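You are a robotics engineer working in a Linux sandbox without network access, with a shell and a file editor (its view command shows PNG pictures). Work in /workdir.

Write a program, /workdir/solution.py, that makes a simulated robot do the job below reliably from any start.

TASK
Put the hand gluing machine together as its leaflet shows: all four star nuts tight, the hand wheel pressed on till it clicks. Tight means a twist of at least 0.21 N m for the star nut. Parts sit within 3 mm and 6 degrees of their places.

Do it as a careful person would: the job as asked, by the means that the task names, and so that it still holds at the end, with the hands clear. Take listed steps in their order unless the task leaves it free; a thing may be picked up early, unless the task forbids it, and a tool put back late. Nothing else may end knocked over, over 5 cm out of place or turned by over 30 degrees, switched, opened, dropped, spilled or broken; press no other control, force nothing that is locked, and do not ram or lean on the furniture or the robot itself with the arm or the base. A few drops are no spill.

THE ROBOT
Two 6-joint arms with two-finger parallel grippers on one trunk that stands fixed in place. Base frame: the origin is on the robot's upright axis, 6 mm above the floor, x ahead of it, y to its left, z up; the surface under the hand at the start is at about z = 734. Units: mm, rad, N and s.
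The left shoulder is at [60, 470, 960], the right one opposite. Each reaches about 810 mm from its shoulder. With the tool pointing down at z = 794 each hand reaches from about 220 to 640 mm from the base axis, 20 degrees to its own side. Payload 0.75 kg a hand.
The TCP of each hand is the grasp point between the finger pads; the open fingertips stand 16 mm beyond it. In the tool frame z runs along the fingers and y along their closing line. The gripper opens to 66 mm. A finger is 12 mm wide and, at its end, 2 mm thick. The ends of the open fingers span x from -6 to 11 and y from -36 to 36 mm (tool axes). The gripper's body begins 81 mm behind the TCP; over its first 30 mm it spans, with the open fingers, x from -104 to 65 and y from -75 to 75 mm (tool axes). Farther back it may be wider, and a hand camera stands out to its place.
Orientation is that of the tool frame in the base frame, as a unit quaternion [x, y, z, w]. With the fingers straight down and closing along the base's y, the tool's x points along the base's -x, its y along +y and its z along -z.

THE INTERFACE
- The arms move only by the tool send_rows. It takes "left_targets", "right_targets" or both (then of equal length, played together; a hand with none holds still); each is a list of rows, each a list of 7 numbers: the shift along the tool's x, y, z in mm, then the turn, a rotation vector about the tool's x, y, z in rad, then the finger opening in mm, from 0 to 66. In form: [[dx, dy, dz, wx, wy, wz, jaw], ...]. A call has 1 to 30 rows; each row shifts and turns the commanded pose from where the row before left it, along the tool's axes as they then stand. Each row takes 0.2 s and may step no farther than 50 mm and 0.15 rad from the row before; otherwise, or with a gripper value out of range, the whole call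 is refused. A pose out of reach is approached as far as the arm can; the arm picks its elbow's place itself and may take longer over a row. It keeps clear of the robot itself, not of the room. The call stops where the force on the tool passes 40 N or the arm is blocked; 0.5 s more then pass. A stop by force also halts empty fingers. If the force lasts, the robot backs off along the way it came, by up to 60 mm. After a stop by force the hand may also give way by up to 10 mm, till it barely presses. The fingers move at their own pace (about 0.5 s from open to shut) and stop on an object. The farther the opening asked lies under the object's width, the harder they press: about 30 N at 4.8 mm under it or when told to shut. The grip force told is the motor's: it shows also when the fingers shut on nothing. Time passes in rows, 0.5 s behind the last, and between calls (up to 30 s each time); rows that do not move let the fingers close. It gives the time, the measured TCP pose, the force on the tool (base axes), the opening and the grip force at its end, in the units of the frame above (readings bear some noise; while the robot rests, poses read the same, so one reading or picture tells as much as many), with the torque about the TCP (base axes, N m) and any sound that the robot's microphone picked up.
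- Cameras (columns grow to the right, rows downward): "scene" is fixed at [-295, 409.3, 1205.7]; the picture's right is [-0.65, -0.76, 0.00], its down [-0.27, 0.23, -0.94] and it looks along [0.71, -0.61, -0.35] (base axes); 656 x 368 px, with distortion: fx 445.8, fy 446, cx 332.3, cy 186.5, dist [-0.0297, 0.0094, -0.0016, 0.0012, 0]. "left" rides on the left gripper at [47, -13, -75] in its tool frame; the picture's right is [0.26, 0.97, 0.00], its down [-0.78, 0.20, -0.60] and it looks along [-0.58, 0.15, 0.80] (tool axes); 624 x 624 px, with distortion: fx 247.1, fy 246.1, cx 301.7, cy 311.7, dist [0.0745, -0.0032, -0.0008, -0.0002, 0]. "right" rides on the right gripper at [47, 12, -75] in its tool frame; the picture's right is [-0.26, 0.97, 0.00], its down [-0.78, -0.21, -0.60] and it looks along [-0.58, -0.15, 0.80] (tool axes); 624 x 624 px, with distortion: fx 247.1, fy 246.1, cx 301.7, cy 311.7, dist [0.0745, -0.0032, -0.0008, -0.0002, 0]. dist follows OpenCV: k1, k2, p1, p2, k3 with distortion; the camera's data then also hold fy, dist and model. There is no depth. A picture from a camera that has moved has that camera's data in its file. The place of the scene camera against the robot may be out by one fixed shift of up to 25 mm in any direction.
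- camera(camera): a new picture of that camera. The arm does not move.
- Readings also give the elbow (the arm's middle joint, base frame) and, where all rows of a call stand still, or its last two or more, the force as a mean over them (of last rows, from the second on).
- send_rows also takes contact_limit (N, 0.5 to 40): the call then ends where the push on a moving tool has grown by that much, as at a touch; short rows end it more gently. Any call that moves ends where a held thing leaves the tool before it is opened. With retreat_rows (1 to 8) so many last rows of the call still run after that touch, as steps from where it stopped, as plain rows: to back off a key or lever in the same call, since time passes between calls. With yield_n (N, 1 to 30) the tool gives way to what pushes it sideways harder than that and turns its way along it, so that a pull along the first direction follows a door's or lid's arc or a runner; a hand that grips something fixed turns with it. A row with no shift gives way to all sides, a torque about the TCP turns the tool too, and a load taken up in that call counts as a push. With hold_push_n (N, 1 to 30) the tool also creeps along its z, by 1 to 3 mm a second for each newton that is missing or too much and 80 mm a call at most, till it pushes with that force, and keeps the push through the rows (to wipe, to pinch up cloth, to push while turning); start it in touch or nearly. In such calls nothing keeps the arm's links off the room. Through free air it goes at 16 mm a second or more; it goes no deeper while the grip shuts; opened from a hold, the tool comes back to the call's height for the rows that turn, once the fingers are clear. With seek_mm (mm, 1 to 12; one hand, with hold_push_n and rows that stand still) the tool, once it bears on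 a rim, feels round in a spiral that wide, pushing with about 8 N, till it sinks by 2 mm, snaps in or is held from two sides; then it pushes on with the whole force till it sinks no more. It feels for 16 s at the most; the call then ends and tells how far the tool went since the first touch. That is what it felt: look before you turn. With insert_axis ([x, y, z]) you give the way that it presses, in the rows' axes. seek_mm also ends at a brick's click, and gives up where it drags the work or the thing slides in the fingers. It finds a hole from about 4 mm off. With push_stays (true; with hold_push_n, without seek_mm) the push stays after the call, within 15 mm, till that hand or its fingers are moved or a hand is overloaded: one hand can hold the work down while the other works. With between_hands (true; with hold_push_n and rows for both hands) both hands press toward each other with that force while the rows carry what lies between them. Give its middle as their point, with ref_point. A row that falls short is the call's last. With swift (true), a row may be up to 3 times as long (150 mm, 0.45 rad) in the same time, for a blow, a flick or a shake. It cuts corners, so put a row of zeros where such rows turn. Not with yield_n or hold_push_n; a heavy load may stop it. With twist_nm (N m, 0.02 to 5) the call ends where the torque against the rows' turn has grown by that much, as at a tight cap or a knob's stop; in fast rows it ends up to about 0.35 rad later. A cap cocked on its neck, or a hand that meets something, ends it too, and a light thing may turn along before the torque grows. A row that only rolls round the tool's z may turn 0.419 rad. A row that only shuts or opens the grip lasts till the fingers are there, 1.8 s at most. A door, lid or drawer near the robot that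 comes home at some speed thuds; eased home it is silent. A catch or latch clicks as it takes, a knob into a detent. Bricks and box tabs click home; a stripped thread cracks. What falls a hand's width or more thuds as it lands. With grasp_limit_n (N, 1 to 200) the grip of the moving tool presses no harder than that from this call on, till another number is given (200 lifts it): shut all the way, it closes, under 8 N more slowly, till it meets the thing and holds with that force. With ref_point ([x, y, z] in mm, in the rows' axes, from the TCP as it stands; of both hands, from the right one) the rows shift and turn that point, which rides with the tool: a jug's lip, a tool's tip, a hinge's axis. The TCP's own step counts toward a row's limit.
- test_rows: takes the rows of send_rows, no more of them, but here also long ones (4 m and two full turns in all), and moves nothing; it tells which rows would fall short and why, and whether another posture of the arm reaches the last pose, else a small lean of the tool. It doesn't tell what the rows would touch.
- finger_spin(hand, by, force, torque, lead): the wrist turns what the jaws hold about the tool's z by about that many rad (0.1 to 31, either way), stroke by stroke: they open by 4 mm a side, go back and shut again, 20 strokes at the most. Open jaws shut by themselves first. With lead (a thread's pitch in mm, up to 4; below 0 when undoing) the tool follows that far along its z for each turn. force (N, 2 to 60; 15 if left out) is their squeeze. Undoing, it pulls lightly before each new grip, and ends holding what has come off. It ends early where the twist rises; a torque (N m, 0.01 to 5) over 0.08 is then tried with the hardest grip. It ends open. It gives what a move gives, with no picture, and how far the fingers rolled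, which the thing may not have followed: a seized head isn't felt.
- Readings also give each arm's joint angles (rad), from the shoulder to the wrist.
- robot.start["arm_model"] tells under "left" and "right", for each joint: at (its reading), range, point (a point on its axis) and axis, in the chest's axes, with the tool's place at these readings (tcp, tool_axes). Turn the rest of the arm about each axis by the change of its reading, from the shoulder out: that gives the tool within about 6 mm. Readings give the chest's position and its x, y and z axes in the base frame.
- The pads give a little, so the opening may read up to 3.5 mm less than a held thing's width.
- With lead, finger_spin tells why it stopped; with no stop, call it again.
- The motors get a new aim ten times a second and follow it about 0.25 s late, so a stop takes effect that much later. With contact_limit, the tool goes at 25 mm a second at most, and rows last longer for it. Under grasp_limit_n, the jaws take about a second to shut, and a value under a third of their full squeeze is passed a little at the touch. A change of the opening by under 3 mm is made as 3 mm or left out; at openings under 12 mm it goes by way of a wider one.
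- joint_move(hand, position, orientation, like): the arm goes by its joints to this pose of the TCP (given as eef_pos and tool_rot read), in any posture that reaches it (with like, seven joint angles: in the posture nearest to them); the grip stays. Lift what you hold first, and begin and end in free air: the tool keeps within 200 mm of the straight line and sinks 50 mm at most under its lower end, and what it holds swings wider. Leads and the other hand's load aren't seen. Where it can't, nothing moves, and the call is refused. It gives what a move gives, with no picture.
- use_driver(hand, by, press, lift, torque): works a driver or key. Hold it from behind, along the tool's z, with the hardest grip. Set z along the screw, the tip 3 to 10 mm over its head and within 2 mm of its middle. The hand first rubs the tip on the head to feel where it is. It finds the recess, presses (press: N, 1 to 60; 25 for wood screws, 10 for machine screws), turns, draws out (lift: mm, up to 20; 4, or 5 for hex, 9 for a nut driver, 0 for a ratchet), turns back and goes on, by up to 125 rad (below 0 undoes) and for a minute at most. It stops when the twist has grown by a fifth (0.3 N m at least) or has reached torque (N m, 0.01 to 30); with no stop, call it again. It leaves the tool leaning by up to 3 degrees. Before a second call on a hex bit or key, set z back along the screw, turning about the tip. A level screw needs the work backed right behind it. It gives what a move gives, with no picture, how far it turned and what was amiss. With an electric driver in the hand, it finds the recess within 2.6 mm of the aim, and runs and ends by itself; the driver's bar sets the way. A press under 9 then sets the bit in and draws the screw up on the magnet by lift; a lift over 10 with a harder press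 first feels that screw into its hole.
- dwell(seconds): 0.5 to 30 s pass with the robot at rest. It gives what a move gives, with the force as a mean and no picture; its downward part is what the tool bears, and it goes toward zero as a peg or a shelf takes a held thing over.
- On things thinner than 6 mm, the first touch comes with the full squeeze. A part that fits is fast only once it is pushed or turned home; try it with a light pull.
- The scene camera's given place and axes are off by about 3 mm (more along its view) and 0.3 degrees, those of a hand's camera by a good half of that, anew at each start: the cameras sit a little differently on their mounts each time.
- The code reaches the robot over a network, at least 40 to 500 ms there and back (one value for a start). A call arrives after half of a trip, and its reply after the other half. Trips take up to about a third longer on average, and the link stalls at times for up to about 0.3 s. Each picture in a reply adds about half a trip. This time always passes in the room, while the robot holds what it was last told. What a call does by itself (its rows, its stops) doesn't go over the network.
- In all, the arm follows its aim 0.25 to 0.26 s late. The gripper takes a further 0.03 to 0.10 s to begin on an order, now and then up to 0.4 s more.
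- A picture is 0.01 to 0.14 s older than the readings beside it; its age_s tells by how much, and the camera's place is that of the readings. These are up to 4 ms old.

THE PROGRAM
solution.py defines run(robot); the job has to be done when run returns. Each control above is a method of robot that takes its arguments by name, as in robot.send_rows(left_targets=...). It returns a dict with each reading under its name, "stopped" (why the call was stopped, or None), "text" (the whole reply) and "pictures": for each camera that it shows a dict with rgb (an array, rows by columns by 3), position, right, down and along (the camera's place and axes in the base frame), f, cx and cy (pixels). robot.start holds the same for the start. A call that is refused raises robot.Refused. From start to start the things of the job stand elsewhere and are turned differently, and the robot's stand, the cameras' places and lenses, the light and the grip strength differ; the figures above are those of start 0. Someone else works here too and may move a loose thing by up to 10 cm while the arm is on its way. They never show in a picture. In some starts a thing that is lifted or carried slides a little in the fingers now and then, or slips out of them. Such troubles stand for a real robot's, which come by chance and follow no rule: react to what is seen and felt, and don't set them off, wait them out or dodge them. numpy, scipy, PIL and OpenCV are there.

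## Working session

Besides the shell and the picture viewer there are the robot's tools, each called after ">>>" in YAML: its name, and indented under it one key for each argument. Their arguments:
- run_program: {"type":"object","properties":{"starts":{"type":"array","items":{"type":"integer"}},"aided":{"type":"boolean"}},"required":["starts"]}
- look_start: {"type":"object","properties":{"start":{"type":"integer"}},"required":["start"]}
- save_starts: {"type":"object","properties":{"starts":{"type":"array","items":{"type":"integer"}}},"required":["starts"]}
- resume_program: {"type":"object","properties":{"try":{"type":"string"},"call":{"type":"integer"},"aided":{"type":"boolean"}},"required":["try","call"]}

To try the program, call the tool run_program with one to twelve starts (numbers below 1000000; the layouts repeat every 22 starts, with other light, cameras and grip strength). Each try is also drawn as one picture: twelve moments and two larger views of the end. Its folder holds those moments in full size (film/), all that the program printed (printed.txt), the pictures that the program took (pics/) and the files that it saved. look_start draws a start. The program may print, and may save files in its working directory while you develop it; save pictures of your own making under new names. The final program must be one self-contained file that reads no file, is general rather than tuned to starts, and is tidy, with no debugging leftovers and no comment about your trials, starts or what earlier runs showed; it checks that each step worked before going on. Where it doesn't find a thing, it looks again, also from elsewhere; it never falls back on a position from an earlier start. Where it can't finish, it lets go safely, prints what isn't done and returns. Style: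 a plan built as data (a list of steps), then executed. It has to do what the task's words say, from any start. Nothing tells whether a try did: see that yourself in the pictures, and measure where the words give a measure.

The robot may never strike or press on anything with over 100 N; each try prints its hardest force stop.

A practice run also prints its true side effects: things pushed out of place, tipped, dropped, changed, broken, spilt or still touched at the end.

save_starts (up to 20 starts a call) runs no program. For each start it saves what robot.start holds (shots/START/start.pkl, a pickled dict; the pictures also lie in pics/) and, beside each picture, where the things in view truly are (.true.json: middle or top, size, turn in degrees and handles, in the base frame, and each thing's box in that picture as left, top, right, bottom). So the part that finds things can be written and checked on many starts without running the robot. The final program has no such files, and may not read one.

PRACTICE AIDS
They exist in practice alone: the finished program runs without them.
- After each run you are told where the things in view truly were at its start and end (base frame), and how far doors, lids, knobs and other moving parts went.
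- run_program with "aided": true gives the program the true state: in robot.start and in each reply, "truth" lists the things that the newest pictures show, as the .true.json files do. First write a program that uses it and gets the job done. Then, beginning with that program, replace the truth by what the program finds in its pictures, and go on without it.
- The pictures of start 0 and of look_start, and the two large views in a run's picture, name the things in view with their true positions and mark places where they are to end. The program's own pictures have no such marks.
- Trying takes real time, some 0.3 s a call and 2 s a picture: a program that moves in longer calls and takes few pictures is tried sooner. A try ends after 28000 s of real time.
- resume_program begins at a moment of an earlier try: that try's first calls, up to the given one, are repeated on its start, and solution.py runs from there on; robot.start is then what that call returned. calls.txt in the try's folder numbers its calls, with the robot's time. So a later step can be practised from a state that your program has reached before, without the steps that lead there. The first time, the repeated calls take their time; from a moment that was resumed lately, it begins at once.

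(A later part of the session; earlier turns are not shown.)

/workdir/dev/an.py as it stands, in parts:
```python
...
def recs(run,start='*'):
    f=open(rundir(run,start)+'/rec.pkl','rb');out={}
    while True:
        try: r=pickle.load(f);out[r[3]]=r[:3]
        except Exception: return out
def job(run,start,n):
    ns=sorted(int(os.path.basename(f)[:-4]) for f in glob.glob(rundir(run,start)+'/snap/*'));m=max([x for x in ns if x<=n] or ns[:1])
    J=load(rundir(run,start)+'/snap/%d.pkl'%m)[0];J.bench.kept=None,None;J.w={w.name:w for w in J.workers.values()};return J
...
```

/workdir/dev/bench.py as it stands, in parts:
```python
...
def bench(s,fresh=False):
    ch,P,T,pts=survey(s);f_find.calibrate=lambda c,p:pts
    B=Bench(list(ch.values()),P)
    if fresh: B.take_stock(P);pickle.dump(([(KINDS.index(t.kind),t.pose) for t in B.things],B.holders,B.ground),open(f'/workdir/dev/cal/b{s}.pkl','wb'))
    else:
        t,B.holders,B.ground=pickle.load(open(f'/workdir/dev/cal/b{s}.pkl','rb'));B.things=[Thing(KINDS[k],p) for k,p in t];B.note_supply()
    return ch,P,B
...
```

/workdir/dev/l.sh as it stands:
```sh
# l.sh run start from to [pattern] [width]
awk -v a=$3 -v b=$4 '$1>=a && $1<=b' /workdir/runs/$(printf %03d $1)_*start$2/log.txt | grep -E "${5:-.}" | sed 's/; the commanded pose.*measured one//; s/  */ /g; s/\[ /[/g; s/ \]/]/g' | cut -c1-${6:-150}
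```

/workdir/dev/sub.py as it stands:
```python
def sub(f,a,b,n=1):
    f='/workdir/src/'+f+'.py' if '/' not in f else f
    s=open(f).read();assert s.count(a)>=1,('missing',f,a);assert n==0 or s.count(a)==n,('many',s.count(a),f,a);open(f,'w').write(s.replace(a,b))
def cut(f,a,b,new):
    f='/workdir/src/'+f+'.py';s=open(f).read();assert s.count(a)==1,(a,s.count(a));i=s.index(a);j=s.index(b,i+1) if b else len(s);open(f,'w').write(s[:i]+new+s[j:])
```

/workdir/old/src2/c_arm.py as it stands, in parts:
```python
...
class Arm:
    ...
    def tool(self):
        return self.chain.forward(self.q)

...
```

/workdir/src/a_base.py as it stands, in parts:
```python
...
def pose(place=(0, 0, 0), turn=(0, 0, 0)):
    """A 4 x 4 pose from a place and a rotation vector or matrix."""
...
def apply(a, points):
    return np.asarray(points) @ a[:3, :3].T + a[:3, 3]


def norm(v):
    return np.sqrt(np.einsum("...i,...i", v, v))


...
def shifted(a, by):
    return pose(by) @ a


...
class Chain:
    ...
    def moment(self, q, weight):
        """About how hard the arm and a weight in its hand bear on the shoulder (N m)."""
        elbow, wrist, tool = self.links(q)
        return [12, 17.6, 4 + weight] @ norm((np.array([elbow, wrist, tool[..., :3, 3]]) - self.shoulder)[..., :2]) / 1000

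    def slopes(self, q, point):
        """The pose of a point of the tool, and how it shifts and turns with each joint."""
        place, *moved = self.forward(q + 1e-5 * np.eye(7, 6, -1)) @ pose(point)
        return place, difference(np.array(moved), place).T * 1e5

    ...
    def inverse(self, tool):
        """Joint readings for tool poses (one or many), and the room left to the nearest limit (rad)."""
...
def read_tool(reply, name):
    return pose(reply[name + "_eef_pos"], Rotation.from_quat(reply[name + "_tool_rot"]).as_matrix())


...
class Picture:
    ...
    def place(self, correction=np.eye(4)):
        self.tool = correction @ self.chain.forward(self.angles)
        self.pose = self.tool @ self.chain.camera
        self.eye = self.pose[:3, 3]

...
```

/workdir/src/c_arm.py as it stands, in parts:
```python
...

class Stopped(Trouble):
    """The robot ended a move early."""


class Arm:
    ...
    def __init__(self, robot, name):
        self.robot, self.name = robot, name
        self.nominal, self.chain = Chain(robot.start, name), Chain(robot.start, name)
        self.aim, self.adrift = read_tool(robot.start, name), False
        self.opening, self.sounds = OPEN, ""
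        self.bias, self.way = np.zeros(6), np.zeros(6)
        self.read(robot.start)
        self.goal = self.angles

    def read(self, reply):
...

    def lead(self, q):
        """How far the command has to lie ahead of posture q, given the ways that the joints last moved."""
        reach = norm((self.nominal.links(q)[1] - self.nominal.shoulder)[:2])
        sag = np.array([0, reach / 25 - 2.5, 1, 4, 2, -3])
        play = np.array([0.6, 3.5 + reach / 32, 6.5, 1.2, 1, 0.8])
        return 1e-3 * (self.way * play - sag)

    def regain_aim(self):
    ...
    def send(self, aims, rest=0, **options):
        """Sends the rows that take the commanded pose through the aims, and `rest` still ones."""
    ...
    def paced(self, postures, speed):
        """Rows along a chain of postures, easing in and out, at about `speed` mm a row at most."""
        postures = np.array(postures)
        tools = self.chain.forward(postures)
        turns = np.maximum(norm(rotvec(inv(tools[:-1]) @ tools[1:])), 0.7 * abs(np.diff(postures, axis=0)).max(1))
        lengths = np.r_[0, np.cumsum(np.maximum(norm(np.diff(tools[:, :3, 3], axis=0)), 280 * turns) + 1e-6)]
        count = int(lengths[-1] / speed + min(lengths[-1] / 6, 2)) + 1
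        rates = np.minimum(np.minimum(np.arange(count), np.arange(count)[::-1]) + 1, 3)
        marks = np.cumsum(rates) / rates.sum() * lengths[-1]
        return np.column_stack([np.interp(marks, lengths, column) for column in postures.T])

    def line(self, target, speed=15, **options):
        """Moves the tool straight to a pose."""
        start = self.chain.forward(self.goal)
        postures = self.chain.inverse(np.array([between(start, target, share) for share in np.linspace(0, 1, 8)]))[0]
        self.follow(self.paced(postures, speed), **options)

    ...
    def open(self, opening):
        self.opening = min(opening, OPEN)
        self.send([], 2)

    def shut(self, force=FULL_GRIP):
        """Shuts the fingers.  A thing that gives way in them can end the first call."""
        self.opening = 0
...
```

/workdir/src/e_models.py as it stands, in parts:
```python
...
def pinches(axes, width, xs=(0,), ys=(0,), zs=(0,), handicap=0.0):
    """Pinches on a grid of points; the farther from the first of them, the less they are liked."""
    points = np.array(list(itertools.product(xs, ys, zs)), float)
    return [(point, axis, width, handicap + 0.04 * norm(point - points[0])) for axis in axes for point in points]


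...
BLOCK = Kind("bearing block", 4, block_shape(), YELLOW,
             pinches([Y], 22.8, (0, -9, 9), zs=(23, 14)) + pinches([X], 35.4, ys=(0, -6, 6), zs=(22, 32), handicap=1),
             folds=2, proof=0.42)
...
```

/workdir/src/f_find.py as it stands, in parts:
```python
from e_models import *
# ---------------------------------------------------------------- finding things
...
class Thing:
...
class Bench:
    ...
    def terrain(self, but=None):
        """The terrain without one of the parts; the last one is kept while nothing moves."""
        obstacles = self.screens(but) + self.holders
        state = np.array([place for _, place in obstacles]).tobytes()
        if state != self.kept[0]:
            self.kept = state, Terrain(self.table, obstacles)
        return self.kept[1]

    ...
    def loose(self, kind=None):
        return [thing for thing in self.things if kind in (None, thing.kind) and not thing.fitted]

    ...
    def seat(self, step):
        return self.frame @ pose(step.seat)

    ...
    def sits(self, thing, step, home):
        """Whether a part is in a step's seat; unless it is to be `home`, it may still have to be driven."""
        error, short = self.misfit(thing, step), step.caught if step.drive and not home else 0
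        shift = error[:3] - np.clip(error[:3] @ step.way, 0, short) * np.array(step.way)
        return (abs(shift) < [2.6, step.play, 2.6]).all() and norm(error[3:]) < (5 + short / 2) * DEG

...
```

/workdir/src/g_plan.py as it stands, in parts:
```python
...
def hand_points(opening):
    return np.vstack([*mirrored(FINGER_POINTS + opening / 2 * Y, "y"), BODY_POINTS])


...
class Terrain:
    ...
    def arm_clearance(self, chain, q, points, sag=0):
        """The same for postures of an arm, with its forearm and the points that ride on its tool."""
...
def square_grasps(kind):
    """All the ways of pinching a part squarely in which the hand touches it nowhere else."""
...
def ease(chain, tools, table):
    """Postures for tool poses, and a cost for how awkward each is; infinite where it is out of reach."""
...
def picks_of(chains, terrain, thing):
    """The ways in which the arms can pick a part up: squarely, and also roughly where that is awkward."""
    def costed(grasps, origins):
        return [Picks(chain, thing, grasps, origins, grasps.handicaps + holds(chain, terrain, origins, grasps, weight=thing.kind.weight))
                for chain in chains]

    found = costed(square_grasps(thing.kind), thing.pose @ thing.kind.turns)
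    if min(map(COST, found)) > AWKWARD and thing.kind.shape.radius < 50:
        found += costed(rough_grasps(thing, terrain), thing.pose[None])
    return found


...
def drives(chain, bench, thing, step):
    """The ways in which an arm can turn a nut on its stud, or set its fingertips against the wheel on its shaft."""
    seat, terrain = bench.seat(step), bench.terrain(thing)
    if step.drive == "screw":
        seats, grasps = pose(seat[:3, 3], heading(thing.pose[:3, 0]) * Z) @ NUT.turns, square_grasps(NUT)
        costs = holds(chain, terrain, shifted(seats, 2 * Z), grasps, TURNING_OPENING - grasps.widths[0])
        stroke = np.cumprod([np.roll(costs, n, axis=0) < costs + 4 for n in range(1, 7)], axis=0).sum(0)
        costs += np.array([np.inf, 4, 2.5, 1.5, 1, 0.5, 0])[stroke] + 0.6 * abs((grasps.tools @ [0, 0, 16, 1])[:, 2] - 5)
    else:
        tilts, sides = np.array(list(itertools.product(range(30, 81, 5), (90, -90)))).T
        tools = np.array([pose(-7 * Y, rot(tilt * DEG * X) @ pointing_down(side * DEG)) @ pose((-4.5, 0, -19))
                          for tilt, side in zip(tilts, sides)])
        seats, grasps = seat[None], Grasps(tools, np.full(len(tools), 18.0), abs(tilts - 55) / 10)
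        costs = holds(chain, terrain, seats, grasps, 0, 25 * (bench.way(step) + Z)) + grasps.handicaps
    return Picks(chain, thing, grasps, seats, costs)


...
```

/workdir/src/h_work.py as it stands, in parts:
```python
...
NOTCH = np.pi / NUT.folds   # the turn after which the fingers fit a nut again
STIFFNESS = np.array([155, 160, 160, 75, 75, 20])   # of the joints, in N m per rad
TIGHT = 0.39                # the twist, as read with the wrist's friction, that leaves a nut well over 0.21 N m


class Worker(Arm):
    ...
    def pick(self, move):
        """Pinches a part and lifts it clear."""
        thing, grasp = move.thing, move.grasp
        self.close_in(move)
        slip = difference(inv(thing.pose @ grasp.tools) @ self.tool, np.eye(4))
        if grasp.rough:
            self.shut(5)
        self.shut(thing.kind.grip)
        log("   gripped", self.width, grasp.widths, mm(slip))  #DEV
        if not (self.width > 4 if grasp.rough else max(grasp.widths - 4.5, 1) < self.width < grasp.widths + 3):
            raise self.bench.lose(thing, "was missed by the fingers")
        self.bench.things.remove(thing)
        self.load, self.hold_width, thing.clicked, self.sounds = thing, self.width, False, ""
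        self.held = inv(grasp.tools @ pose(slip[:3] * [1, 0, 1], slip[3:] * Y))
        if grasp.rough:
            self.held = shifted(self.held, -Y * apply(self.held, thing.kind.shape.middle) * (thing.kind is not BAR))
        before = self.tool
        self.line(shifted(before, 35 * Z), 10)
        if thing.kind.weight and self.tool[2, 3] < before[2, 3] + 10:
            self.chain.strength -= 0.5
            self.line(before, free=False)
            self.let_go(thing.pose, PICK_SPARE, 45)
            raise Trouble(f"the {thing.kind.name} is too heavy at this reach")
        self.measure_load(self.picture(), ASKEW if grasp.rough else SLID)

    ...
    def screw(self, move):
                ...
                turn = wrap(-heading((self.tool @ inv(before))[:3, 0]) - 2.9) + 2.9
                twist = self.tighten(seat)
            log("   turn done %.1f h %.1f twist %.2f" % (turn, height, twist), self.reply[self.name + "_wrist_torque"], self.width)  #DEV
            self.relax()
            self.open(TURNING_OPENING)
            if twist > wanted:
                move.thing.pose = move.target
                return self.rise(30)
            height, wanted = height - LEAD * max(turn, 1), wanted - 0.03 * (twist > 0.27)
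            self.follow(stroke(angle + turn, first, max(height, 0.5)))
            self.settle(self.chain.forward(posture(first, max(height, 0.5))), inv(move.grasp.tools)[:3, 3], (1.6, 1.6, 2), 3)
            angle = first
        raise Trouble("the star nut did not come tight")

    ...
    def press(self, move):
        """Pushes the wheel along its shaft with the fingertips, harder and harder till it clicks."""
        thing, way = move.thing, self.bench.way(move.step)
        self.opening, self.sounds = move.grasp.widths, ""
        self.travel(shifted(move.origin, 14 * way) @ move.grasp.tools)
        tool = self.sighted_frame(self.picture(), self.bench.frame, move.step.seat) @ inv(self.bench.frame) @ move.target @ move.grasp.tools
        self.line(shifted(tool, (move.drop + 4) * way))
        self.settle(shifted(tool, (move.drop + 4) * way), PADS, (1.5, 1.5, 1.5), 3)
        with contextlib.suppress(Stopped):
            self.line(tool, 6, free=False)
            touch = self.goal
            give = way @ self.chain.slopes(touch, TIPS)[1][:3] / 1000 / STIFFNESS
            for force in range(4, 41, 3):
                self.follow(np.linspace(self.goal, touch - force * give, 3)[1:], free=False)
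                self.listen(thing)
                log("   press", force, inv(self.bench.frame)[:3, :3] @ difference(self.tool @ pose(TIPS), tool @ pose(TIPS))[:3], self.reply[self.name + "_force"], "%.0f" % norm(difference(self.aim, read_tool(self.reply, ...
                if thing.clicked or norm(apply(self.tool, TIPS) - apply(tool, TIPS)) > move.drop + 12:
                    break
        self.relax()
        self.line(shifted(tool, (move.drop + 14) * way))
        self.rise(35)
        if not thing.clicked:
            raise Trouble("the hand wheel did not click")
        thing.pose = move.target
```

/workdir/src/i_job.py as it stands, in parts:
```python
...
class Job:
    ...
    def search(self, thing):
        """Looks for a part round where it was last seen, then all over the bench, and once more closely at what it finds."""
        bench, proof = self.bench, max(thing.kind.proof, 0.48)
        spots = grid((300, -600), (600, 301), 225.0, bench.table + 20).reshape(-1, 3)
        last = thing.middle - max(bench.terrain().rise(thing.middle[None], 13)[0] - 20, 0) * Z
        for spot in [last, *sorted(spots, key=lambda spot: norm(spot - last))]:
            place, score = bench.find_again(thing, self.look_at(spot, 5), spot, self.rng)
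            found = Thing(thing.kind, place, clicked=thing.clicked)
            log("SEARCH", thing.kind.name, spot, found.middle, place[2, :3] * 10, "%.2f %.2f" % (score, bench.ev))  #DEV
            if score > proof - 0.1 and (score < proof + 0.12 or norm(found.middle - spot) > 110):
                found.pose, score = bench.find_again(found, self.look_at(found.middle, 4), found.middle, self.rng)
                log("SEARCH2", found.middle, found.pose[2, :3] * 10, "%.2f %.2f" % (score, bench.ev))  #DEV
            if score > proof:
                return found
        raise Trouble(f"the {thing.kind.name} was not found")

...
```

```bash
cd /workdir/dev; bash l.sh 26 1 246 324 "." 130 | grep -v "settle\|TROUBLE the right" | sed "s/\['stops so far.*//" | awk '$1<276 || $1>291' | head -75; cat > /tmp/e.py <<'E'
from an import *
for s,ns in((1,range(246,262)),(13,range(233,245))):
  R=recs(26,s);J=job(26,s,ns[0]);w=J.w['right']
  for n in ns:
    if 'right_eef_pos' in R[n][2] and R[n][0]!='camera':
        w.read(R[n][2]);print(n,R[n][0],w.tool[:3,3],'q %.3f %.3f %.3f'%tuple(w.angles[[1,2,4]]),'M %.1f'%w.chain.moment(w.angles,5))
E
PYTHONPATH=.:$PYTHONPATH python /tmp/e.py
```

```text
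 246 gripped 39.6 40 [0.7 -0.2 -0.6 0.2 0.1 -0.4]
 247 > 6 [-3.7 -0.4 -16.8 -10.2 25.2 3.1] F [-0.7 -0.1 -9.3] w 39.6 
 248 in hand [-0.1 -0. -0.4 0. -0.3 0.2] 0.77 
 250 STOP stopped in row 6 (right hand): the arm was blocked [4.4, 1.7, -5.8] 39.6 [625.2 -202.4 823.2]
 251 > 1 [5.2 1.8 1. 13.5 -27.8 -6.8] F [-8. -3. -4.9] w 39.6 
 252 > 5 [3.6 0.2 -23.1 4.6 -0.6 -11.8] F [5.6 2.2 -13.6] w 39.6 
 253 in hand [-0. 0.1 0. -0. 0. -0.] 0.76 
 255 STOP stopped in row 6 (right hand): the arm was blocked [3.0, 1.6, -2.9] 39.6 [634.1 -201.1 872.2]
 256 > 1 [1. 2. -3.6 8.1 -14.2 2.5] F [15.1 5.5 -6.6] w 39.6 
 257 > 5 [2.5 3. -15.6 7.5 -3.4 9.9] F [3.9 1.4 -10.5] w 39.6 
 258 in hand [0.2 0.1 -0.2 -0. -0. -0.] 0.76 
 260 STOP stopped in row 27 (right hand): the arm was blocked [-10.5, -8.4, -7.9] 39.6 [489.5 -73.6 921.6]
 261 > 1 [2.3 -0.2 6.6 12.1 -30.6 -12.] F [6.9 6.9 -5.5] w 39.6 
 262 > 5 [3.2 -0.9 -0.9 5.8 -27.3 -10.5] F [-7. -6.4 -9.5] w 39.6 
 263 in hand [0.6 0.2 -1.4 0.2 2.1 0.3] 0.74 
 265 > 21 [-0.9 -1.2 -2. -20. 2. 9.2] F [1.1 1.5 -2.5] w 39.6 
 266 > 5 [-2.6 -1.8 -0.9 -3.7 0.9 -4.2] F [0.1 0.9 -3.3] w 39.6 
 267 in hand [0.1 -0.1 0.2 -0. -0.1 0.1] 0.73 
 268 > 4 [-0.2 0.5 -0.8 6.2 -2.4 3.8] F [1.7 3.5 -3.] w 39.6 
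 269 > 3 [-0.1 -0.3 -0.4 -1.1 0.8 -2.2] F [-2.6 -5.3 -2.9] w 39.6 
 270 > 1 [0.7 0.4 -0.3 3.5 -4.6 -1.7] F [2. 3.1 -1.4] w 39.6 
 271 > 2 [-0.6 -0.9 -0.9 -4.1 2.9 -0.9] F [-5.5 -8.9 -3.1] w 39.6 
 272 > 1 [-0.2 0.1 -1.1 -1.9 2.5 -0.3] F [-5.9 -7.7 -3.8] w 39.4 
 274 > 6 [1.9 3. 3. 10.2 -5.7 1.6] F [-0.8 -1.9 -4.] w 53.4 
 275 measure steel roller [1.7 -1.9 1.7 -0.1 -0.1 -1.1] 0.20
 275 TROUBLE the steel roller is not where it was
 292 > 17 [4.3 0.1 -2.8 -10.8 2.3 10.2] F [5.4 -0.6 2.1] w 66.0 
 292 MOVE steel roller in the lower blocks right cost 6.1 drop 6 [0. 21.2 -13.4 122. 122. -10.7] t 491.2
 293 > 21 [-0.8 -2.9 -3.2 -9.2 2.7 2.] F [-4.2 -6.5 0.6] w 50.4 
 294 > 3 [-0.2 1.1 0.3 4.5 -7.6 2.7] F [1.2 2.2 2.6] w 50.4 
 295 measure steel roller [0.2 -1. 1. -0.1 -0.1 -0.] 0.63
 296 > 4 [-1.3 0.6 -0.9 -0.5 2.9 5.3] F [1.4 2.2 2.6] w 50.4 
 297 measure steel roller [-0.1 0.2 -0.1 -0. -0.1 -0.] 0.65
 298 > 5 [0. -0.1 0.6 -3.4 1.4 -3.6] F [0.8 2.3 1.8] w 50.4 
 299 gripped 39.6 40 [-0. 0. -0.6 -0.2 0.1 0.2]
 300 > 6 [-1.5 -4.1 -13.3 -11.6 13.8 3.1] F [-0.3 -1.2 -9.5] w 39.6 
 301 in hand [-0.2 -0.3 0.2 -0.1 -0.2 -0.5] 0.71 
 302 > 11 [4.3 7.4 -8.1 0. 6.5 -1.] F [1.8 1.8 -7.7] w 39.6 
 303 > 9 [-4.3 -4.3 -6.9 0.3 2.5 -10.3] F [-1.1 -0.7 -3.3] w 39.6 
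 304 in hand [0.9 0.1 0.2 0. -1.9 -0.] 0.84 
 304 frame [-0.5 -0.4 0.5 -0.1 -0. -0.2] 0.72
 305 > 5 [2.2 1.8 -7.4 3.5 -1.6 3.2] F [-10.8 -11.4 -8.3] w 39.6 
 306 > 10 [-3.9 -1.3 -6.3 -0.7 -3.7 -0.4] F [0.9 1.3 -2.7] w 39.6 
 307 > 2 [-1.1 0.6 -7.3 -4.5 0.2 4.5] F [-8.6 -8.6 -4.7] w 39.6 
 308 in hand [-0.1 -0.5 1.3 0. -1.3 -0.4] 0.74 
 308 frame [-0.3 0.8 0.6 -0.2 0.1 -0.1] 0.78
 309 > 4 [1.6 -0.1 2.4 19. -7.4 3.4] F [-9.3 -7. 3.] w 39.4 
 309 insert 0 lag 2.4 at 5.7 [-3.2 -0.2 -5.1 -1. -0.6 0.1]
 310 > 1 [1.4 0.9 -0.1 7.4 -2.4 -10.9] F [1.6 3.4 -1.2] w 39.4 
 312 > 5 [4.1 1.3 -0. 15.2 -9.1 0.9] F [-2.1 -1.2 -3.5] w 48.4 
 312 SNAP
 313 frame [-0.7 0.1 0.9 -0.3 0. -0.2] 0.71
 313 SEAT steel roller [0.4 4. -2.2 3.9 -0. 0.8] 0.35
 314 > 12 [2.6 1.1 1.8 -4.1 -3.5 4.] F [6.9 2.1 0.7] w 48.4 
 315 > 11 [-1.6 -1.6 2.7 5. 3.1 -1.4] F [0.8 -0.5 2.5] w 48.4 
 318 > 15 [0.1 0.5 -0.4 3.5 -1.8 -3.6] F [-3.7 -7.6 -1.3] w 66.0 
 319 > 7 [0.2 -1.1 -0.2 -0.1 -1.4 0.5] F [1.2 2.2 1.2] w 66.0 
 321 > 21 [-1.3 1.1 -1.8 -6.1 -2.5 6.3] F [-10.1 -8.7 -1.8] w 66.0 
 322 > 3 [-0.3 0.4 1.9 1.5 3.6 -5.5] F [2.2 2.6 2.7] w 66.0 
 323 frame [-1. -0.7 0.3 -0.1 0.1 -0.1] 0.61
 323 frame [-0.4 0.3 0.2 -0.1 -0. -0.1] 0.67
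 323 frame [-0.3 -0.1 0.4 -0. -0.1 0.] 0.78
 323 SEAT steel roller [2.4 1.9 4.9 2.1 0. -0.9] 0.50
 323 TROUBLE the steel roller does not sit right
 324 > 1 [0. 0. 0. 0. 0. 0.] F [2.5 2.2 1.7] w 66.0 
246 send_rows [ 632.6 -200.   781.2] q 0.919 1.170 0.630 M 18.3
247 send_rows [ 628.9 -200.3  799.3] q 0.884 1.163 0.688 M 18.3
249 joint_move [ 629.9 -200.   801.3] q 0.883 1.158 0.691 M 18.3
250 send_rows [ 625.2 -202.4  823.2] q 0.875 1.061 0.871 M 18.4
251 send_rows [ 630.3 -200.8  824.3] q 0.876 1.064 0.837 M 18.5
252 send_rows [ 634.1 -200.9  831.1] q 0.876 1.042 0.852 M 18.6
254 joint_move [ 632.7 -201.3  830.9] q 0.875 1.040 0.861 M 18.5
255 send_rows [ 634.1 -201.1  872.2] q 0.873 0.885 1.063 M 18.8
256 send_rows [ 635.2 -199.3  868.7] q 0.872 0.903 1.032 M 18.8
257 send_rows [ 637.7 -196.4  883.1] q 0.874 0.853 1.075 M 18.8
259 joint_move [ 638.  -198.3  882.2] q 0.873 0.854 1.075 M 18.8
260 send_rows [489.5 -73.6 921.6] q 0.828 0.740 1.477 M 18.2
261 send_rows [491.8 -73.9 928.3] q 0.798 0.775 1.440 M 18.1
233 send_rows [ 610.7 -209.1  777. ] q 0.843 1.398 0.496 M 17.3
234 send_rows [ 605.7 -211.2  792.1] q 0.803 1.400 0.540 M 17.2
236 joint_move [ 607.1 -211.8  795.8] q 0.796 1.401 0.537 M 17.2
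237 send_rows [ 599.7 -215.3  817.7] q 0.761 1.338 0.693 M 17.3
238 send_rows [ 607.6 -214.4  821.9] q 0.762 1.333 0.659 M 17.3
239 send_rows [ 614.7 -214.9  850.2] q 0.716 1.325 0.661 M 17.3
241 send_rows [ 614.7 -214.9  850.2] q 0.716 1.325 0.661 M 17.3
242 joint_move [ 613.9 -215.5  851.1] q 0.717 1.315 0.682 M 17.3
243 send_rows [ 485.2 -340.2  847.8] q 0.604 1.491 1.344 M 15.0
244 send_rows [ 488.1 -340.9  808.7] q 0.660 1.534 1.220 M 15.1
```

```bash
cd /workdir/dev; cat > /tmp/e.py <<'E'
from an import *
np.set_printoptions(precision=3)
for s,ns in((1,range(249,262)),(13,range(236,245))):
  R=recs(26,s);J=job(26,s,ns[0]);w=J.w['right'];aim=None
  for n in ns:
    k,a,r=R[n]
    if k=='camera':continue
    if k=='joint_move':aim=pose(a['position'],Rotation.from_quat(a['orientation']).as_matrix())
    else:
        import re
        rows=a['right_targets'];m=r['stopped'] and int(re.search(r'row (\d+)',r['stopped'])[1])
        for i,row in enumerate(rows[:m or 99]):
            aim=aim@pose(row[:3],row[3:6])
            if m and m<9:print('      ',w.nominal.inverse(aim)[0])
    w.read(r);print(n,k,r['t'],len(a.get('right_targets',[])),'q',w.angles,'aim-q',w.nominal.inverse(aim)[0]-w.angles,'d %.0f'%norm(aim[:3,3]-r['right_eef_pos']))
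    if r['stopped']:aim=read_tool(r,'right')
E
PYTHONPATH=.:$PYTHONPATH python /tmp/e.py | sed 's/  */ /g'
```

```text
249 joint_move 441.2 0 q [0.348 0.883 1.158 0.52 0.691 0.122] aim-q [ 0.001 -0.072 -0.012 0.007 -0.01 -0.003] d 53
 [0.349 0.817 1.156 0.527 0.681 0.119]
 [0.349 0.778 1.129 0.493 0.727 0.163]
 [0.349 0.725 1.095 0.447 0.803 0.225]
 [0.349 0.687 1.036 0.408 0.891 0.283]
 [0.349 0.663 0.951 0.374 0.99 0.338]
 [0.349 0.658 0.833 0.346 1.104 0.393]
250 send_rows 442.9 24 q [0.348 0.875 1.061 0.413 0.871 0.257] aim-q [ 0.001 -0.217 -0.228 -0.067 0.233 0.136] d 203
251 send_rows 444.4 4 q [0.348 0.876 1.064 0.427 0.837 0.244] aim-q [ 0.002 -0.007 -0.018 -0.002 0.004 0.004] d 12
252 send_rows 446.0 5 q [0.346 0.876 1.042 0.418 0.852 0.268] aim-q [ 0.003 -0.086 -0.021 -0.006 0.016 0.007] d 62
254 joint_move 448.3 0 q [0.348 0.875 1.04 0.405 0.861 0.275] aim-q [ 0.001 -0.085 -0.019 0.006 0.007 0.001] d 62
 [0.348 0.804 1.031 0.423 0.846 0.262]
 [0.348 0.773 1.003 0.399 0.899 0.295]
 [0.348 0.737 0.944 0.369 0.986 0.343]
 [0.349 0.719 0.852 0.344 1.088 0.391]
 [0.349 0.763 0.724 0.322 1.207 0.441]
 [0.354 0.786 0.577 0.307 1.326 0.467]
255 send_rows 450.0 30 q [0.349 0.873 0.885 0.338 1.063 0.375] aim-q [ 0.005 -0.087 -0.308 -0.03 0.263 0.092] d 150
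256 send_rows 451.4 4 q [0.351 0.872 0.903 0.347 1.032 0.361] aim-q [ 0.002 -0.056 -0.006 -0.001 -0.001 -0.002] d 38
257 send_rows 453.1 5 q [0.351 0.874 0.853 0.347 1.075 0.369] aim-q [ 0.003 -0.082 -0.007 -0.01 -0. 0.011] d 54
259 joint_move 455.3 0 q [0.353 0.873 0.854 0.33 1.075 0.379] aim-q [ 0.001 -0.081 -0.008 0.006 -0. -0. ] d 55
260 send_rows 461.2 30 q [ 0.702 0.828 0.74 0.122 1.477 -0.819] aim-q [ 0.037 -0.14 -0.006 -0.012 0.019 -0.141] d 85
261 send_rows 462.7 4 q [ 0.703 0.798 0.775 0.111 1.44 -0.81 ] aim-q [ 0.005 -0.039 -0.009 -0.01 0.009 -0.002] d 25
236 joint_move 426.5 0 q [ 0.32 0.796 1.401 0.836 0.537 -0.457] aim-q [-0.001 -0.071 -0.01 -0.007 -0.007 0.017] d 48
 [ 0.318 0.738 1.381 0.826 0.533 -0.433]
 [ 0.318 0.69 1.372 0.759 0.57 -0.356]
 [ 0.318 0.627 1.35 0.668 0.633 -0.249]
 [ 0.317 0.574 1.31 0.593 0.708 -0.155]
 [ 0.317 0.532 1.251 0.53 0.792 -0.072]
 [0.317 0.503 1.173 0.478 0.885 0.003]
237 send_rows 428.3 28 q [ 0.319 0.761 1.338 0.611 0.693 -0.195] aim-q [-0.002 -0.258 -0.165 -0.133 0.192 0.198] d 197
238 send_rows 429.8 4 q [ 0.32 0.762 1.333 0.623 0.659 -0.204] aim-q [-0.003 -0.005 -0.015 -0.009 0.009 0.006] d 8
239 send_rows 431.5 5 q [ 0.319 0.716 1.325 0.595 0.661 -0.164] aim-q [-0.002 -0.045 -0.034 -0.021 0.028 0.023] d 38
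241 send_rows 433.6 2 q [ 0.319 0.716 1.325 0.595 0.661 -0.164] aim-q [-0.002 -0.045 -0.034 -0.021 0.028 0.023] d 38
242 joint_move 434.9 0 q [ 0.319 0.717 1.315 0.572 0.682 -0.148] aim-q [-0.002 -0.045 -0.023 0.001 0.007 0.006] d 37
243 send_rows 438.9 16 q [ 0.091 0.604 1.491 0.471 1.344 -1.921] aim-q [-0.003 -0.058 -0.004 0.004 0.003 0.003] d 27
244 send_rows 440.8 6 q [ 0.089 0.66 1.534 0.492 1.22 -1.98 ] aim-q [-0.003 -0.009 -0.001 0.015 0.001 -0.006] d 6
```

```bash
cd /workdir/dev; cat > /tmp/e.py <<'E'
from sub import *
sub('c_arm','''class Stopped(Trouble):''','''STIFFNESS = np.array([155, 160, 160, 75, 75, 20])   # of the joints, in N m per rad


class Stopped(Trouble):''')
sub('h_work','''STIFFNESS = np.array([155, 160, 160, 75, 75, 20])   # of the joints, in N m per rad
''','')
sub('c_arm','''        self.opening, self.sounds = OPEN, ""
''','''        self.opening, self.weight, self.sounds = OPEN, 0.0, ""
''')
sub('c_arm','''    def lead(self, q):
''','''    def give(self, q, force):
        """How far the joints yield to a force at the fingers."""
        return force @ self.nominal.slopes(q, 10 * Z)[1][:3] / 1000 / STIFFNESS

    def lead(self, q):
''')
sub('c_arm','''        return 1e-3 * (self.way * play - sag)
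''','''        return 1e-3 * (self.way * play - sag) + (self.give(q, self.weight * Z) if self.weight else 0)
''')
sub('c_arm','''        """Rows along a chain of postures, easing in and out, at about `speed` mm a row at most."""
''','''        """Rows along a chain of postures, easing in and out, at about `speed` mm a row at most.

        Near the end of its strength the shoulder only creeps upward, and gets the time for that.
        """
''')
sub('c_arm','''        lengths = np.r_[0, np.cumsum(np.maximum(norm(np.diff(tools[:, :3, 3], axis=0)), 280 * turns) + 1e-6)]
''','''        reserve = np.maximum(18.5 - self.chain.moment(postures, self.weight), 0.2)
        reserve = np.minimum(reserve[1:], reserve[:-1])
        creep = -np.diff(postures[:, 1]) * (reserve < 2.2) * 175 / reserve
        lengths = np.max([norm(np.diff(tools[:, :3, 3], axis=0)), 280 * turns, speed * creep], axis=0)
        lengths = np.r_[0, np.cumsum(lengths + 1e-6)]
''')
sub('c_arm','''        self.send([], 2)

    def shut(''','''        self.send([], 2)
        self.weight = 0.0

    def shut(''')
sub('h_work','''        before = self.tool
        self.line(shifted(before, 35 * Z), 10)
        if thing.kind.weight and''','''        before, self.weight = self.tool, thing.kind.weight
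        self.line(shifted(before, 35 * Z), 10)
        if self.weight and''')
sub('h_work','''            give = way @ self.chain.slopes(touch, TIPS)[1][:3] / 1000 / STIFFNESS
''','')
sub('h_work','touch - force * give, 3)','touch - self.give(touch, force * way), 3)')
sub('e_models','pinches([X], 35.4, ys=(0, -6, 6), zs=(22, 32), handicap=1)','pinches([X], 35.4, ys=(-8, 8), zs=(22, 32), handicap=1)')
E
PYTHONPATH=. python /tmp/e.py; bash l.sh 26 13 1030 1290 "DRIVE|sweep|turn done|TROUBLE|SEAT" 130 | awk '/turn done/{if(++n%4)next}1' | head -30; bash l.sh 26 13 1146 1162 . 120 | sed "s/\['stops so far.*//"
```

```text
1058 turn done 0.4 h -0.5 twist 0.00 [-0.09, 0.12, 0.13] 27.8
1084 turn done 0.4 h -1.3 twist 0.00 [-0.07, 0.1, 0.15] 28.5
1114 turn done 0.4 h -2.1 twist 0.00 [-0.03, 0.11, 0.15] 28.8
1142 turn done 0.4 h -2.9 twist 0.00 [0.03, 0.21, 0.06] 28.5
1170 turn done 0.4 h -3.7 twist 0.00 [0.0, 0.25, 0.07] 28.0
1190 turn done 0.4 h -4.5 twist 0.00 [-0.16, 0.14, 0.1] 27.5
1210 turn done 0.4 h -5.3 twist 0.00 [0.03, -0.12, 0.09] 27.5
1230 turn done 0.4 h -6.1 twist 0.00 [-0.05, 0.1, 0.1] 28.0
1250 turn done 0.4 h -6.9 twist 0.00 [-0.1, 0.05, 0.07] 28.2
1270 turn done 0.4 h -7.7 twist 0.00 [-0.1, 0.07, 0.05] 28.8
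1147 > 2 [0.1 -0.9 -0.2 10.3 -2.5 20.8] F [9.2 8.4 0.9] w 27.5 
1147 turn done 0.4 h -3.1 twist 0.00 [-0.16, 0.21, 0.11] 27.5
1148 > 1 [-0.1 0.1 0.1 1.4 -1.8 -2.2] F [5.4 5.8 -1.5] w 27.5 
1150 > 2 [1.3 -0.2 -1.9 -2.4 -3.4 4.9] F [-9.7 -6.6 0.9] w 41.5 
1150 settle [-1.4 0.2 1.9 2.4 3.5 -4.9]
1151 > 1 [0.8 -0.5 -2.1 2.4 -2.5 1.9] F [5. 2. 5.1] w 41.2 
1151 settle [-1. 0.4 2.2 -0.9 -0.8 -7.3]
1152 > 1 [0.8 -0.5 -2.2 3.2 0.3 -1.2] F [4.6 2.6 4.5] w 41.2 
1152 settle [-1. 0.5 2.3 -3.8 -4.5 -5.5]
1153 > 1 [0.7 -0.7 -2.5 8.9 7. -7.] F [10.5 5.6 9.5] w 41.2 
1154 STOP stopped in row 2 (right hand): the force on the tool passed its limit at 64 N (the readings are from after the
1156 STOP stopped in row 4 (right hand): the force on the tool passed its limit at 40 N (the readings are from after the
1158 STOP stopped in row 1 (right hand): the force on the tool passed its limit at 40 N (the readings are from after the
1158 turn done 0.3 h -3.3 twist 0.00 [-0.16, 0.28, 0.06] 27.5
1159 STOP stopped in row 1 (right hand): the force on the tool passed its limit at 40 N (the readings are from after the
1161 > 2 [-5.8 -2.1 18.5 3.9 -24.9 16.3] F [-10.4 -6.4 -1.8] w 41.5 
1161 settle [5.5 2.1 -18.6 -3.3 25.3 -15.9]
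1162 > 1 [-1.1 -0.6 0.6 -1.1 -0.5 10.7] F [-8.2 -5.7 0.6] w 41.5 
1162 settle [1.6 1. -0.5 -3. 12. -4.3]
```

```bash
cd /workdir/dev; for s in 13 1 34 28 31; do echo == $s; bash l.sh 26 $s 700 2100 "DRIVE star|sweep|TROUBLE|STOP.*limit" 95 | cut -d' ' -f2- | sed 's/DRIVE star nut //; s/stopped in row.*limit//' | paste - - ; done; bash l.sh 26 13 1143 1146 . 120
```

```text
== 13
756 left cost 5.7 drop 7.6 [0. -5.5 16.5 31.3 31.3 -86.]	767 sweep 1 2
767 TROUBLE the hand cannot turn the star nut	770 right cost 6.2 drop 8.3 [0. 5.5 16.5 -31.3 31.3 86.]
780 sweep 2 1	STOP  at 64 N (the re
STOP  at 40 N (the re	STOP  at 40 N (the re
STOP  at 40 N (the re	left cost 4.4 drop 8.8 [0. -7.1 18.4 31.3 -31.3 86.]
sweep 1 8	right cost 3.7 drop 7.3 [0. 1.9 20.8 -7.9 7.9 89.8]
sweep 4 2	right cost 0.5 drop 7.7 [0. 0. 21. -0. -0. -90.]
sweep 13 12	TROUBLE the right arm was stopped: stopped in row 12 (right hand): the held thing left the
TROUBLE no way was found to move the part	TROUBLE no way was found to move the part
TROUBLE no way was found to move the part	TROUBLE no way was found to move the part
TROUBLE no way was found to move the part	TROUBLE no way was found to move the part
TROUBLE no way was found to move the part	TROUBLE no way was found to move the part
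TROUBLE no way was found to move the part	
== 1
790 left cost 5.3 drop 7.5 [0. -7.4 14.3 46.7 46.7 -80.9]	799 sweep 1 2
799 TROUBLE the hand cannot turn the star nut	802 left cost 6.5 drop 7.3 [0. -7.1 18.4 31.3 -31.3 86.]
809 sweep 1 7	left cost 4.4 drop 8.6 [0. -7.1 18.4 31.3 31.3 -86.]
sweep 2 2	right cost 4.7 drop 9.1 [0. 5.5 16.5 -31.3 31.3 86.]
sweep 2 2	STOP  at 47 N (the re
TROUBLE the right arm was stopped: stopped in row 1 (right hand): the force on the tool pa	right cost 5.4 drop 7.2 [0. -6.5 15.5 39. 39. -83.7]
sweep 2 3	right cost 1.2 drop 8.2 [0. 0. 21. 0. 0. 90.]
sweep 16 9	TROUBLE the hand wheel did not click
== 34
840 right cost 2.9 drop 7.1 [0. 3.8 20.3 -15.7 15.7 89.]	856 sweep 1 4
STOP  at 40 N (the re	STOP  at 40 N (the re
right cost 0.5 drop 8.2 [0. 0. 21. -0. -0. -90.]	sweep 1 24
right cost 0.5 drop 8.0 [0. 0. 21. -0. -0. -90.]	sweep 13 12
== 28
925 right cost 3.4 drop 7.9 [0. 5.5 19.5 -23.5 23.5 87.8]	933 sweep 1 4
right cost 1.0 drop 8.7 [0. 0. 21. -0. -0. -90.]	sweep 2 23
right cost 0.5 drop 7.7 [0. 0. 21. 0. 0. 90.]	sweep 1 24
== 31
729 right cost 0.5 drop 8.6 [0. 0. 21. -0. -0. -90.]	739 sweep 16 9
794 STOP  at 40 N (the re	836 right cost 0.6 drop 8.1 [0. -1.9 20.8 7.9 -7.9 89.8]
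842 sweep 16 9	926 right cost 0.5 drop 8.0 [0. 0. 21. 0. 0. 90.]
932 sweep 16 8	
1143 > 1 [-0.1 0.1 0. 6.2 -1.4 0.3] F [8.4 9.3 -1.9] w 28.5 ['stops so far: 1']
1145 > 2 [-0.2 0. -1.9 -0.4 -0.7 -5.8] F [-9.1 -6.2 1.4] w 41.5 ['stops so far: 1']
1145 settle [0.1 0.1 1.9 0.6 0.7 6.]
```

```bash
cd /workdir/dev; cat > t30.py <<'E'
# sweep ranges of nut grasps
from an import *
from i_job import *
for s,n in eval(sys.argv[1]):
    J=job(26,s,n);B=J.bench;st=J.steps[0];nut=[t for t in B.loose(NUT) if B.sits(t,st,False)][0];T=B.terrain(nut);G=square_grasps(NUT)
    print(s,st.where,nut.pose[:3,3])
    for w in J.workers.values():
        c=w.chain;out=[]
        for g in G.tools:
            if g[2,2]>-.3:continue
            tools=np.array([pose(B.seat(st)[:3,3]+2*Z,a*DEG*Z)@g for a in range(0,360,4)]);q,cost=ease(c,tools,B.table)
            r=np.isfinite(cost)
            if not r.any():continue
            f=r&(T.arm_clearance(c,q,hand_points(42))>0)
            run=np.cumprod([np.roll(f,k) for k in range(90)],0).sum(0).max()*4
            out.append((run,r.sum()*4,round(np.degrees(np.arccos(-g[2,2]))*np.sign(g[2,0])),apply(g,hand_points(42))[:,2].min().round(1)))
        print(' ',w.name,' '.join('%d/%d@%d,z%.0f'%o for o in sorted(set(out),reverse=True)[:12]))
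E
python t30.py "((13,756),(1,790),(1,1400),(34,840))"
```

```text
13 tight on the rear left stud [518.2   1.7 899.6]
  left 120/120@-50,z1 120/120@-50,z-0 116/116@-50,z5 116/116@-50,z4 116/116@-50,z2 108/108@-40,z6 108/108@-40,z4 108/108@-40,z2 108/108@-40,z2 108/108@-40,z0 84/84@-30,z7 84/84@-30,z5
  right 116/116@-50,z5 116/116@-50,z4 116/116@-50,z2 116/116@-50,z1 116/116@-50,z-0 108/108@-40,z2 108/108@-40,z0 104/104@-40,z6 104/104@-40,z4 104/104@-40,z2 80/80@-30,z3 80/80@-30,z1
1 tight on the rear left stud [534.3  33.5 902.5]
  left 124/124@-50,z5 124/124@-50,z4 124/124@-50,z2 124/124@-50,z1 124/124@-50,z-0 116/116@-40,z6 116/116@-40,z4 116/116@-40,z2 116/116@-40,z2 116/116@-40,z0 96/96@-30,z7 96/96@-30,z5
  right 92/92@-50,z5 92/92@-50,z1 88/88@-50,z4 88/88@-50,z2 88/88@-50,z-0 68/68@-40,z6 68/68@-40,z4 68/68@-40,z2 68/68@-40,z0 64/64@-40,z2 60/88@-50,z-2 48/68@-40,z-2
1 tight on the rear right stud [ 562.9 -132.   902.5]
  left 24/28@-70,z-16 24/28@-70,z-17 24/28@-70,z-21 20/20@-70,z-18 20/20@-70,z-22 12/24@-70,z-20 8/24@70,z-50 8/24@70,z-51 8/24@70,z-54 8/24@70,z-55 4/16@70,z-52 4/16@70,z-56
  right 152/152@-50,z-0 148/148@-40,z6 148/148@-40,z4 148/148@-40,z2 148/148@-40,z2 148/148@-40,z0 148/148@-50,z5 148/148@-50,z4 148/148@-50,z2 148/148@-50,z1 140/140@-30,z7 140/140@-30,z5
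34 tight on the front left stud [408.3 -27.4 899.4]
  left 148/148@-40,z6 148/148@-40,z4 148/148@-40,z2 148/148@-40,z2 144/144@-30,z3 144/144@-30,z1 144/144@-30,z-1 140/140@-30,z7 140/140@-30,z5 140/140@-30,z3 128/152@-50,z5 128/152@-50,z4
  right 332/332@0,z11 332/332@0,z9 332/332@0,z7 332/332@0,z6 332/332@0,z5 332/332@0,z2 216/216@-10,z1 208/208@-10,z9 208/208@-10,z7 208/208@-10,z5 208/208@-10,z5 208/208@-10,z3
```

```bash
cd /workdir/dev; cat > /tmp/e.py <<'E'
from sub import *
sub('g_plan','''        costs += np.array([np.inf, 4, 2.5, 1.5, 1, 0.5, 0])[stroke] + 0.6 * abs((grasps.tools @ [0, 0, 16, 1])[:, 2] - 5)
''','''        over_bar = np.array([apply(tool, FINGER_POINTS)[:, 2].min() for tool in grasps.tools])
        costs += np.array([np.inf, 7, 3, 1.5, 1, 0.5, 0])[stroke] + abs(over_bar - 5)
''')
sub('h_work','LEAD * max(turn, 1)','LEAD * max(turn, 0.4)')
sub('i_job','''            found = Thing(thing.kind, place, clicked=thing.clicked)
            log("SEARCH", thing.kind.name, spot, found.middle, place[2, :3] * 10, "%.2f %.2f" % (score, bench.ev))  #DEV
''','''            found = Thing(thing.kind, place)
            log("SEARCH", thing.kind.name, spot, found.middle, place[2, :3] * 10, "%.2f %.2f" % (score, bench.ev))  #DEV
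''')
sub('i_job','''                return found
''','''                thing.pose = found.pose
                return thing
''')
E
PYTHONPATH=. python /tmp/e.py; bash l.sh 26 31 786 797 . 130| sed "s/\['stops so far.*//"; bash l.sh 26 1 1950 2100 "MOVE|DRIVE|press|SEAT|TROUBLE|insert" 110;
```

```text
 788 STOP stopped in row 5 (right hand): the torque grew by the amount asked [-0.5, 2.6, -1.2] 28.2 [386.8 -105.8 922.4]
 790 > 1 [-0.7 -0.6 0.3 20.8 -19.6 23.9] F [23.7 26.5 -2.4] w 27.8 
 790 tighten 0.04 twist 0.14 lag 24 27.8
 791 > 1 [-0.9 -0.4 0.3 23.8 -20. 31.9] F [21.6 24.8 -4.8] w 27.8 
 791 tighten 0.07 twist 0.29 lag 32 27.8
 792 > 1 [-1. -0.3 0.3 24.6 -20.1 36.] F [20.7 24.1 -2.2] w 27.8 
 792 tighten 0.11 twist 0.36 lag 36 27.8
 793 > 1 [-1.1 -0. 0.3 23.1 -22.1 33.] F [16.9 19.3 -3.] w 27.8 
 793 tighten 0.14 twist 0.40 lag 33 27.8
 794 STOP stopped in row 1 (right hand): the force on the tool passed its limit at 40 N (the readings are from after the stop) [0.
 794 turn done 4.4 h 1.8 twist 0.38 [-0.14, 0.09, -0.04] 27.8
 795 > 1 [-0.5 -0.5 0.1 19.5 -14.2 2.] F [22.3 23.7 -1.3] w 28.2 
 797 > 16 [-5.4 -7.1 13.1 14.7 -8.6 -17.4] F [0.6 -0.9 0.2] w 42.2 
 797 settle [5.2 6.8 -12.9 -14.2 9.2 17.5]
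1950 MOVE hand wheel clicked onto the shaft right cost 1.7 drop 4 [0. -1.2 13.4 15.7 -15.7 89.] t 3175.0
1974 insert 0 lag 2.6 at 22.2 [3.1 -22.2 1.2 0.1 -0.1 0.]
1975 insert 0 lag 3.5 at 18.2 [1.8 -18.2 0.9 -0. 0. 0.1]
1976 insert 0 lag 6.8 at 17.6 [2.3 -17.6 1.2 -0.1 0.2 -0.1]
1977 insert 1 lag 7.2 at 17.4 [2.1 -17.4 1. -0.5 0. -0.1]
1978 insert 2 lag 7.3 at 17.3 [2.8 -17.3 1. -0.6 -0. -0.]
1979 insert 3 lag 7.2 at 17.1 [2.4 -17.1 2.2 -0.6 0.3 -0.1]
1980 insert 4 lag 3.9 at 13.5 [1. -13.5 1.1 -0.3 0.1 0.1]
1981 insert 4 lag 3.9 at 10.0 [1.1 -9.9 1.3 -0.1 -0.2 0.1]
1982 insert 4 lag 5.0 at 7.5 [1.2 -7.5 1.2 -0. -0.2 -0.1]
1983 insert 4 lag 3.6 at 5.1 [1.5 -5.1 1.2 -0. -0.2 -0.1]
1987 SEAT hand wheel [0.8 -4.3 0.9 -0.7 -0. 0.9] 0.75
1987 DRIVE hand wheel right cost 3.6 drop 4.3 [0. -20. 14.6 42.9 -42.9 82.4]
1995 press 4 [-1. -2.1 2.8] [3.1, -3.2, -3.4] 30 False
1996 press 7 [-0.6 -1.9 3.8] [4.4, -7.0, -4.1] 33 False
1997 press 10 [-0.6 -1.7 4.] [1.8, -10.7, -2.5] 38 False
1998 press 13 [-0.6 -1.1 4.4] [0.5, -14.2, -2.0] 42 False
1999 press 16 [-0.2 -0.8 5.1] [1.3, -17.2, -0.9] 46 False
2000 press 19 [-0. -0.8 5.4] [1.2, -18.6, -1.8] 51 False
2001 press 22 [-0. -0.5 6.7] [3.8, -21.2, -1.7] 56 False
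2002 press 25 [0.2 -0.5 7.6] [3.1, -21.9, -1.6] 61 False
2003 press 28 [0.3 -0.4 8.2] [2.5, -26.3, -0.1] 66 False
2004 press 31 [0.5 -0.2 9.2] [6.2, -26.4, -2.4] 71 False
2005 press 34 [0.1 -0.2 9.5] [4.2, -28.3, 0.5] 77 False
2006 press 37 [0.2 -0.3 9.8] [9.7, -28.5, 1.1] 83 False
2007 press 40 [1.3 -2. 10.5] [-5.1, -5.0, 1.6] 91 False
2010 TROUBLE the hand wheel did not click
2013 SEAT hand wheel [3.9 -20.2 0.8 -1. 0. 1.5] 0.47
2023 SEAT hand wheel [0.3 -1. 1.2 -1.2 -0. 0.1] 0.70
2023 DRIVE hand wheel right cost 3.6 drop 1.0 [0. -25.1 7.2 42.9 42.9 -82.4]
2030 press 4 [2.4 0.1 1.3] [-1.1, -3.8, -2.0] 31 False
2031 press 7 [2.5 0.2 1.9] [-2.3, -10.1, -1.3] 34 False
2032 press 10 [2.6 0.2 2.] [-0.8, -10.9, -2.9] 38 False
2033 press 13 [2.5 0.3 2.] [3.1, -14.4, -3.0] 42 False
2034 press 16 [2.6 0.7 2.2] [3.1, -15.0, -2.8] 46 False
2035 press 19 [2.7 1.5 2.5] [7.8, -17.2, -4.0] 50 True
2039 SEAT hand wheel [0.5 0.3 0.9 -0.2 -0. -0.6] 0.70
```

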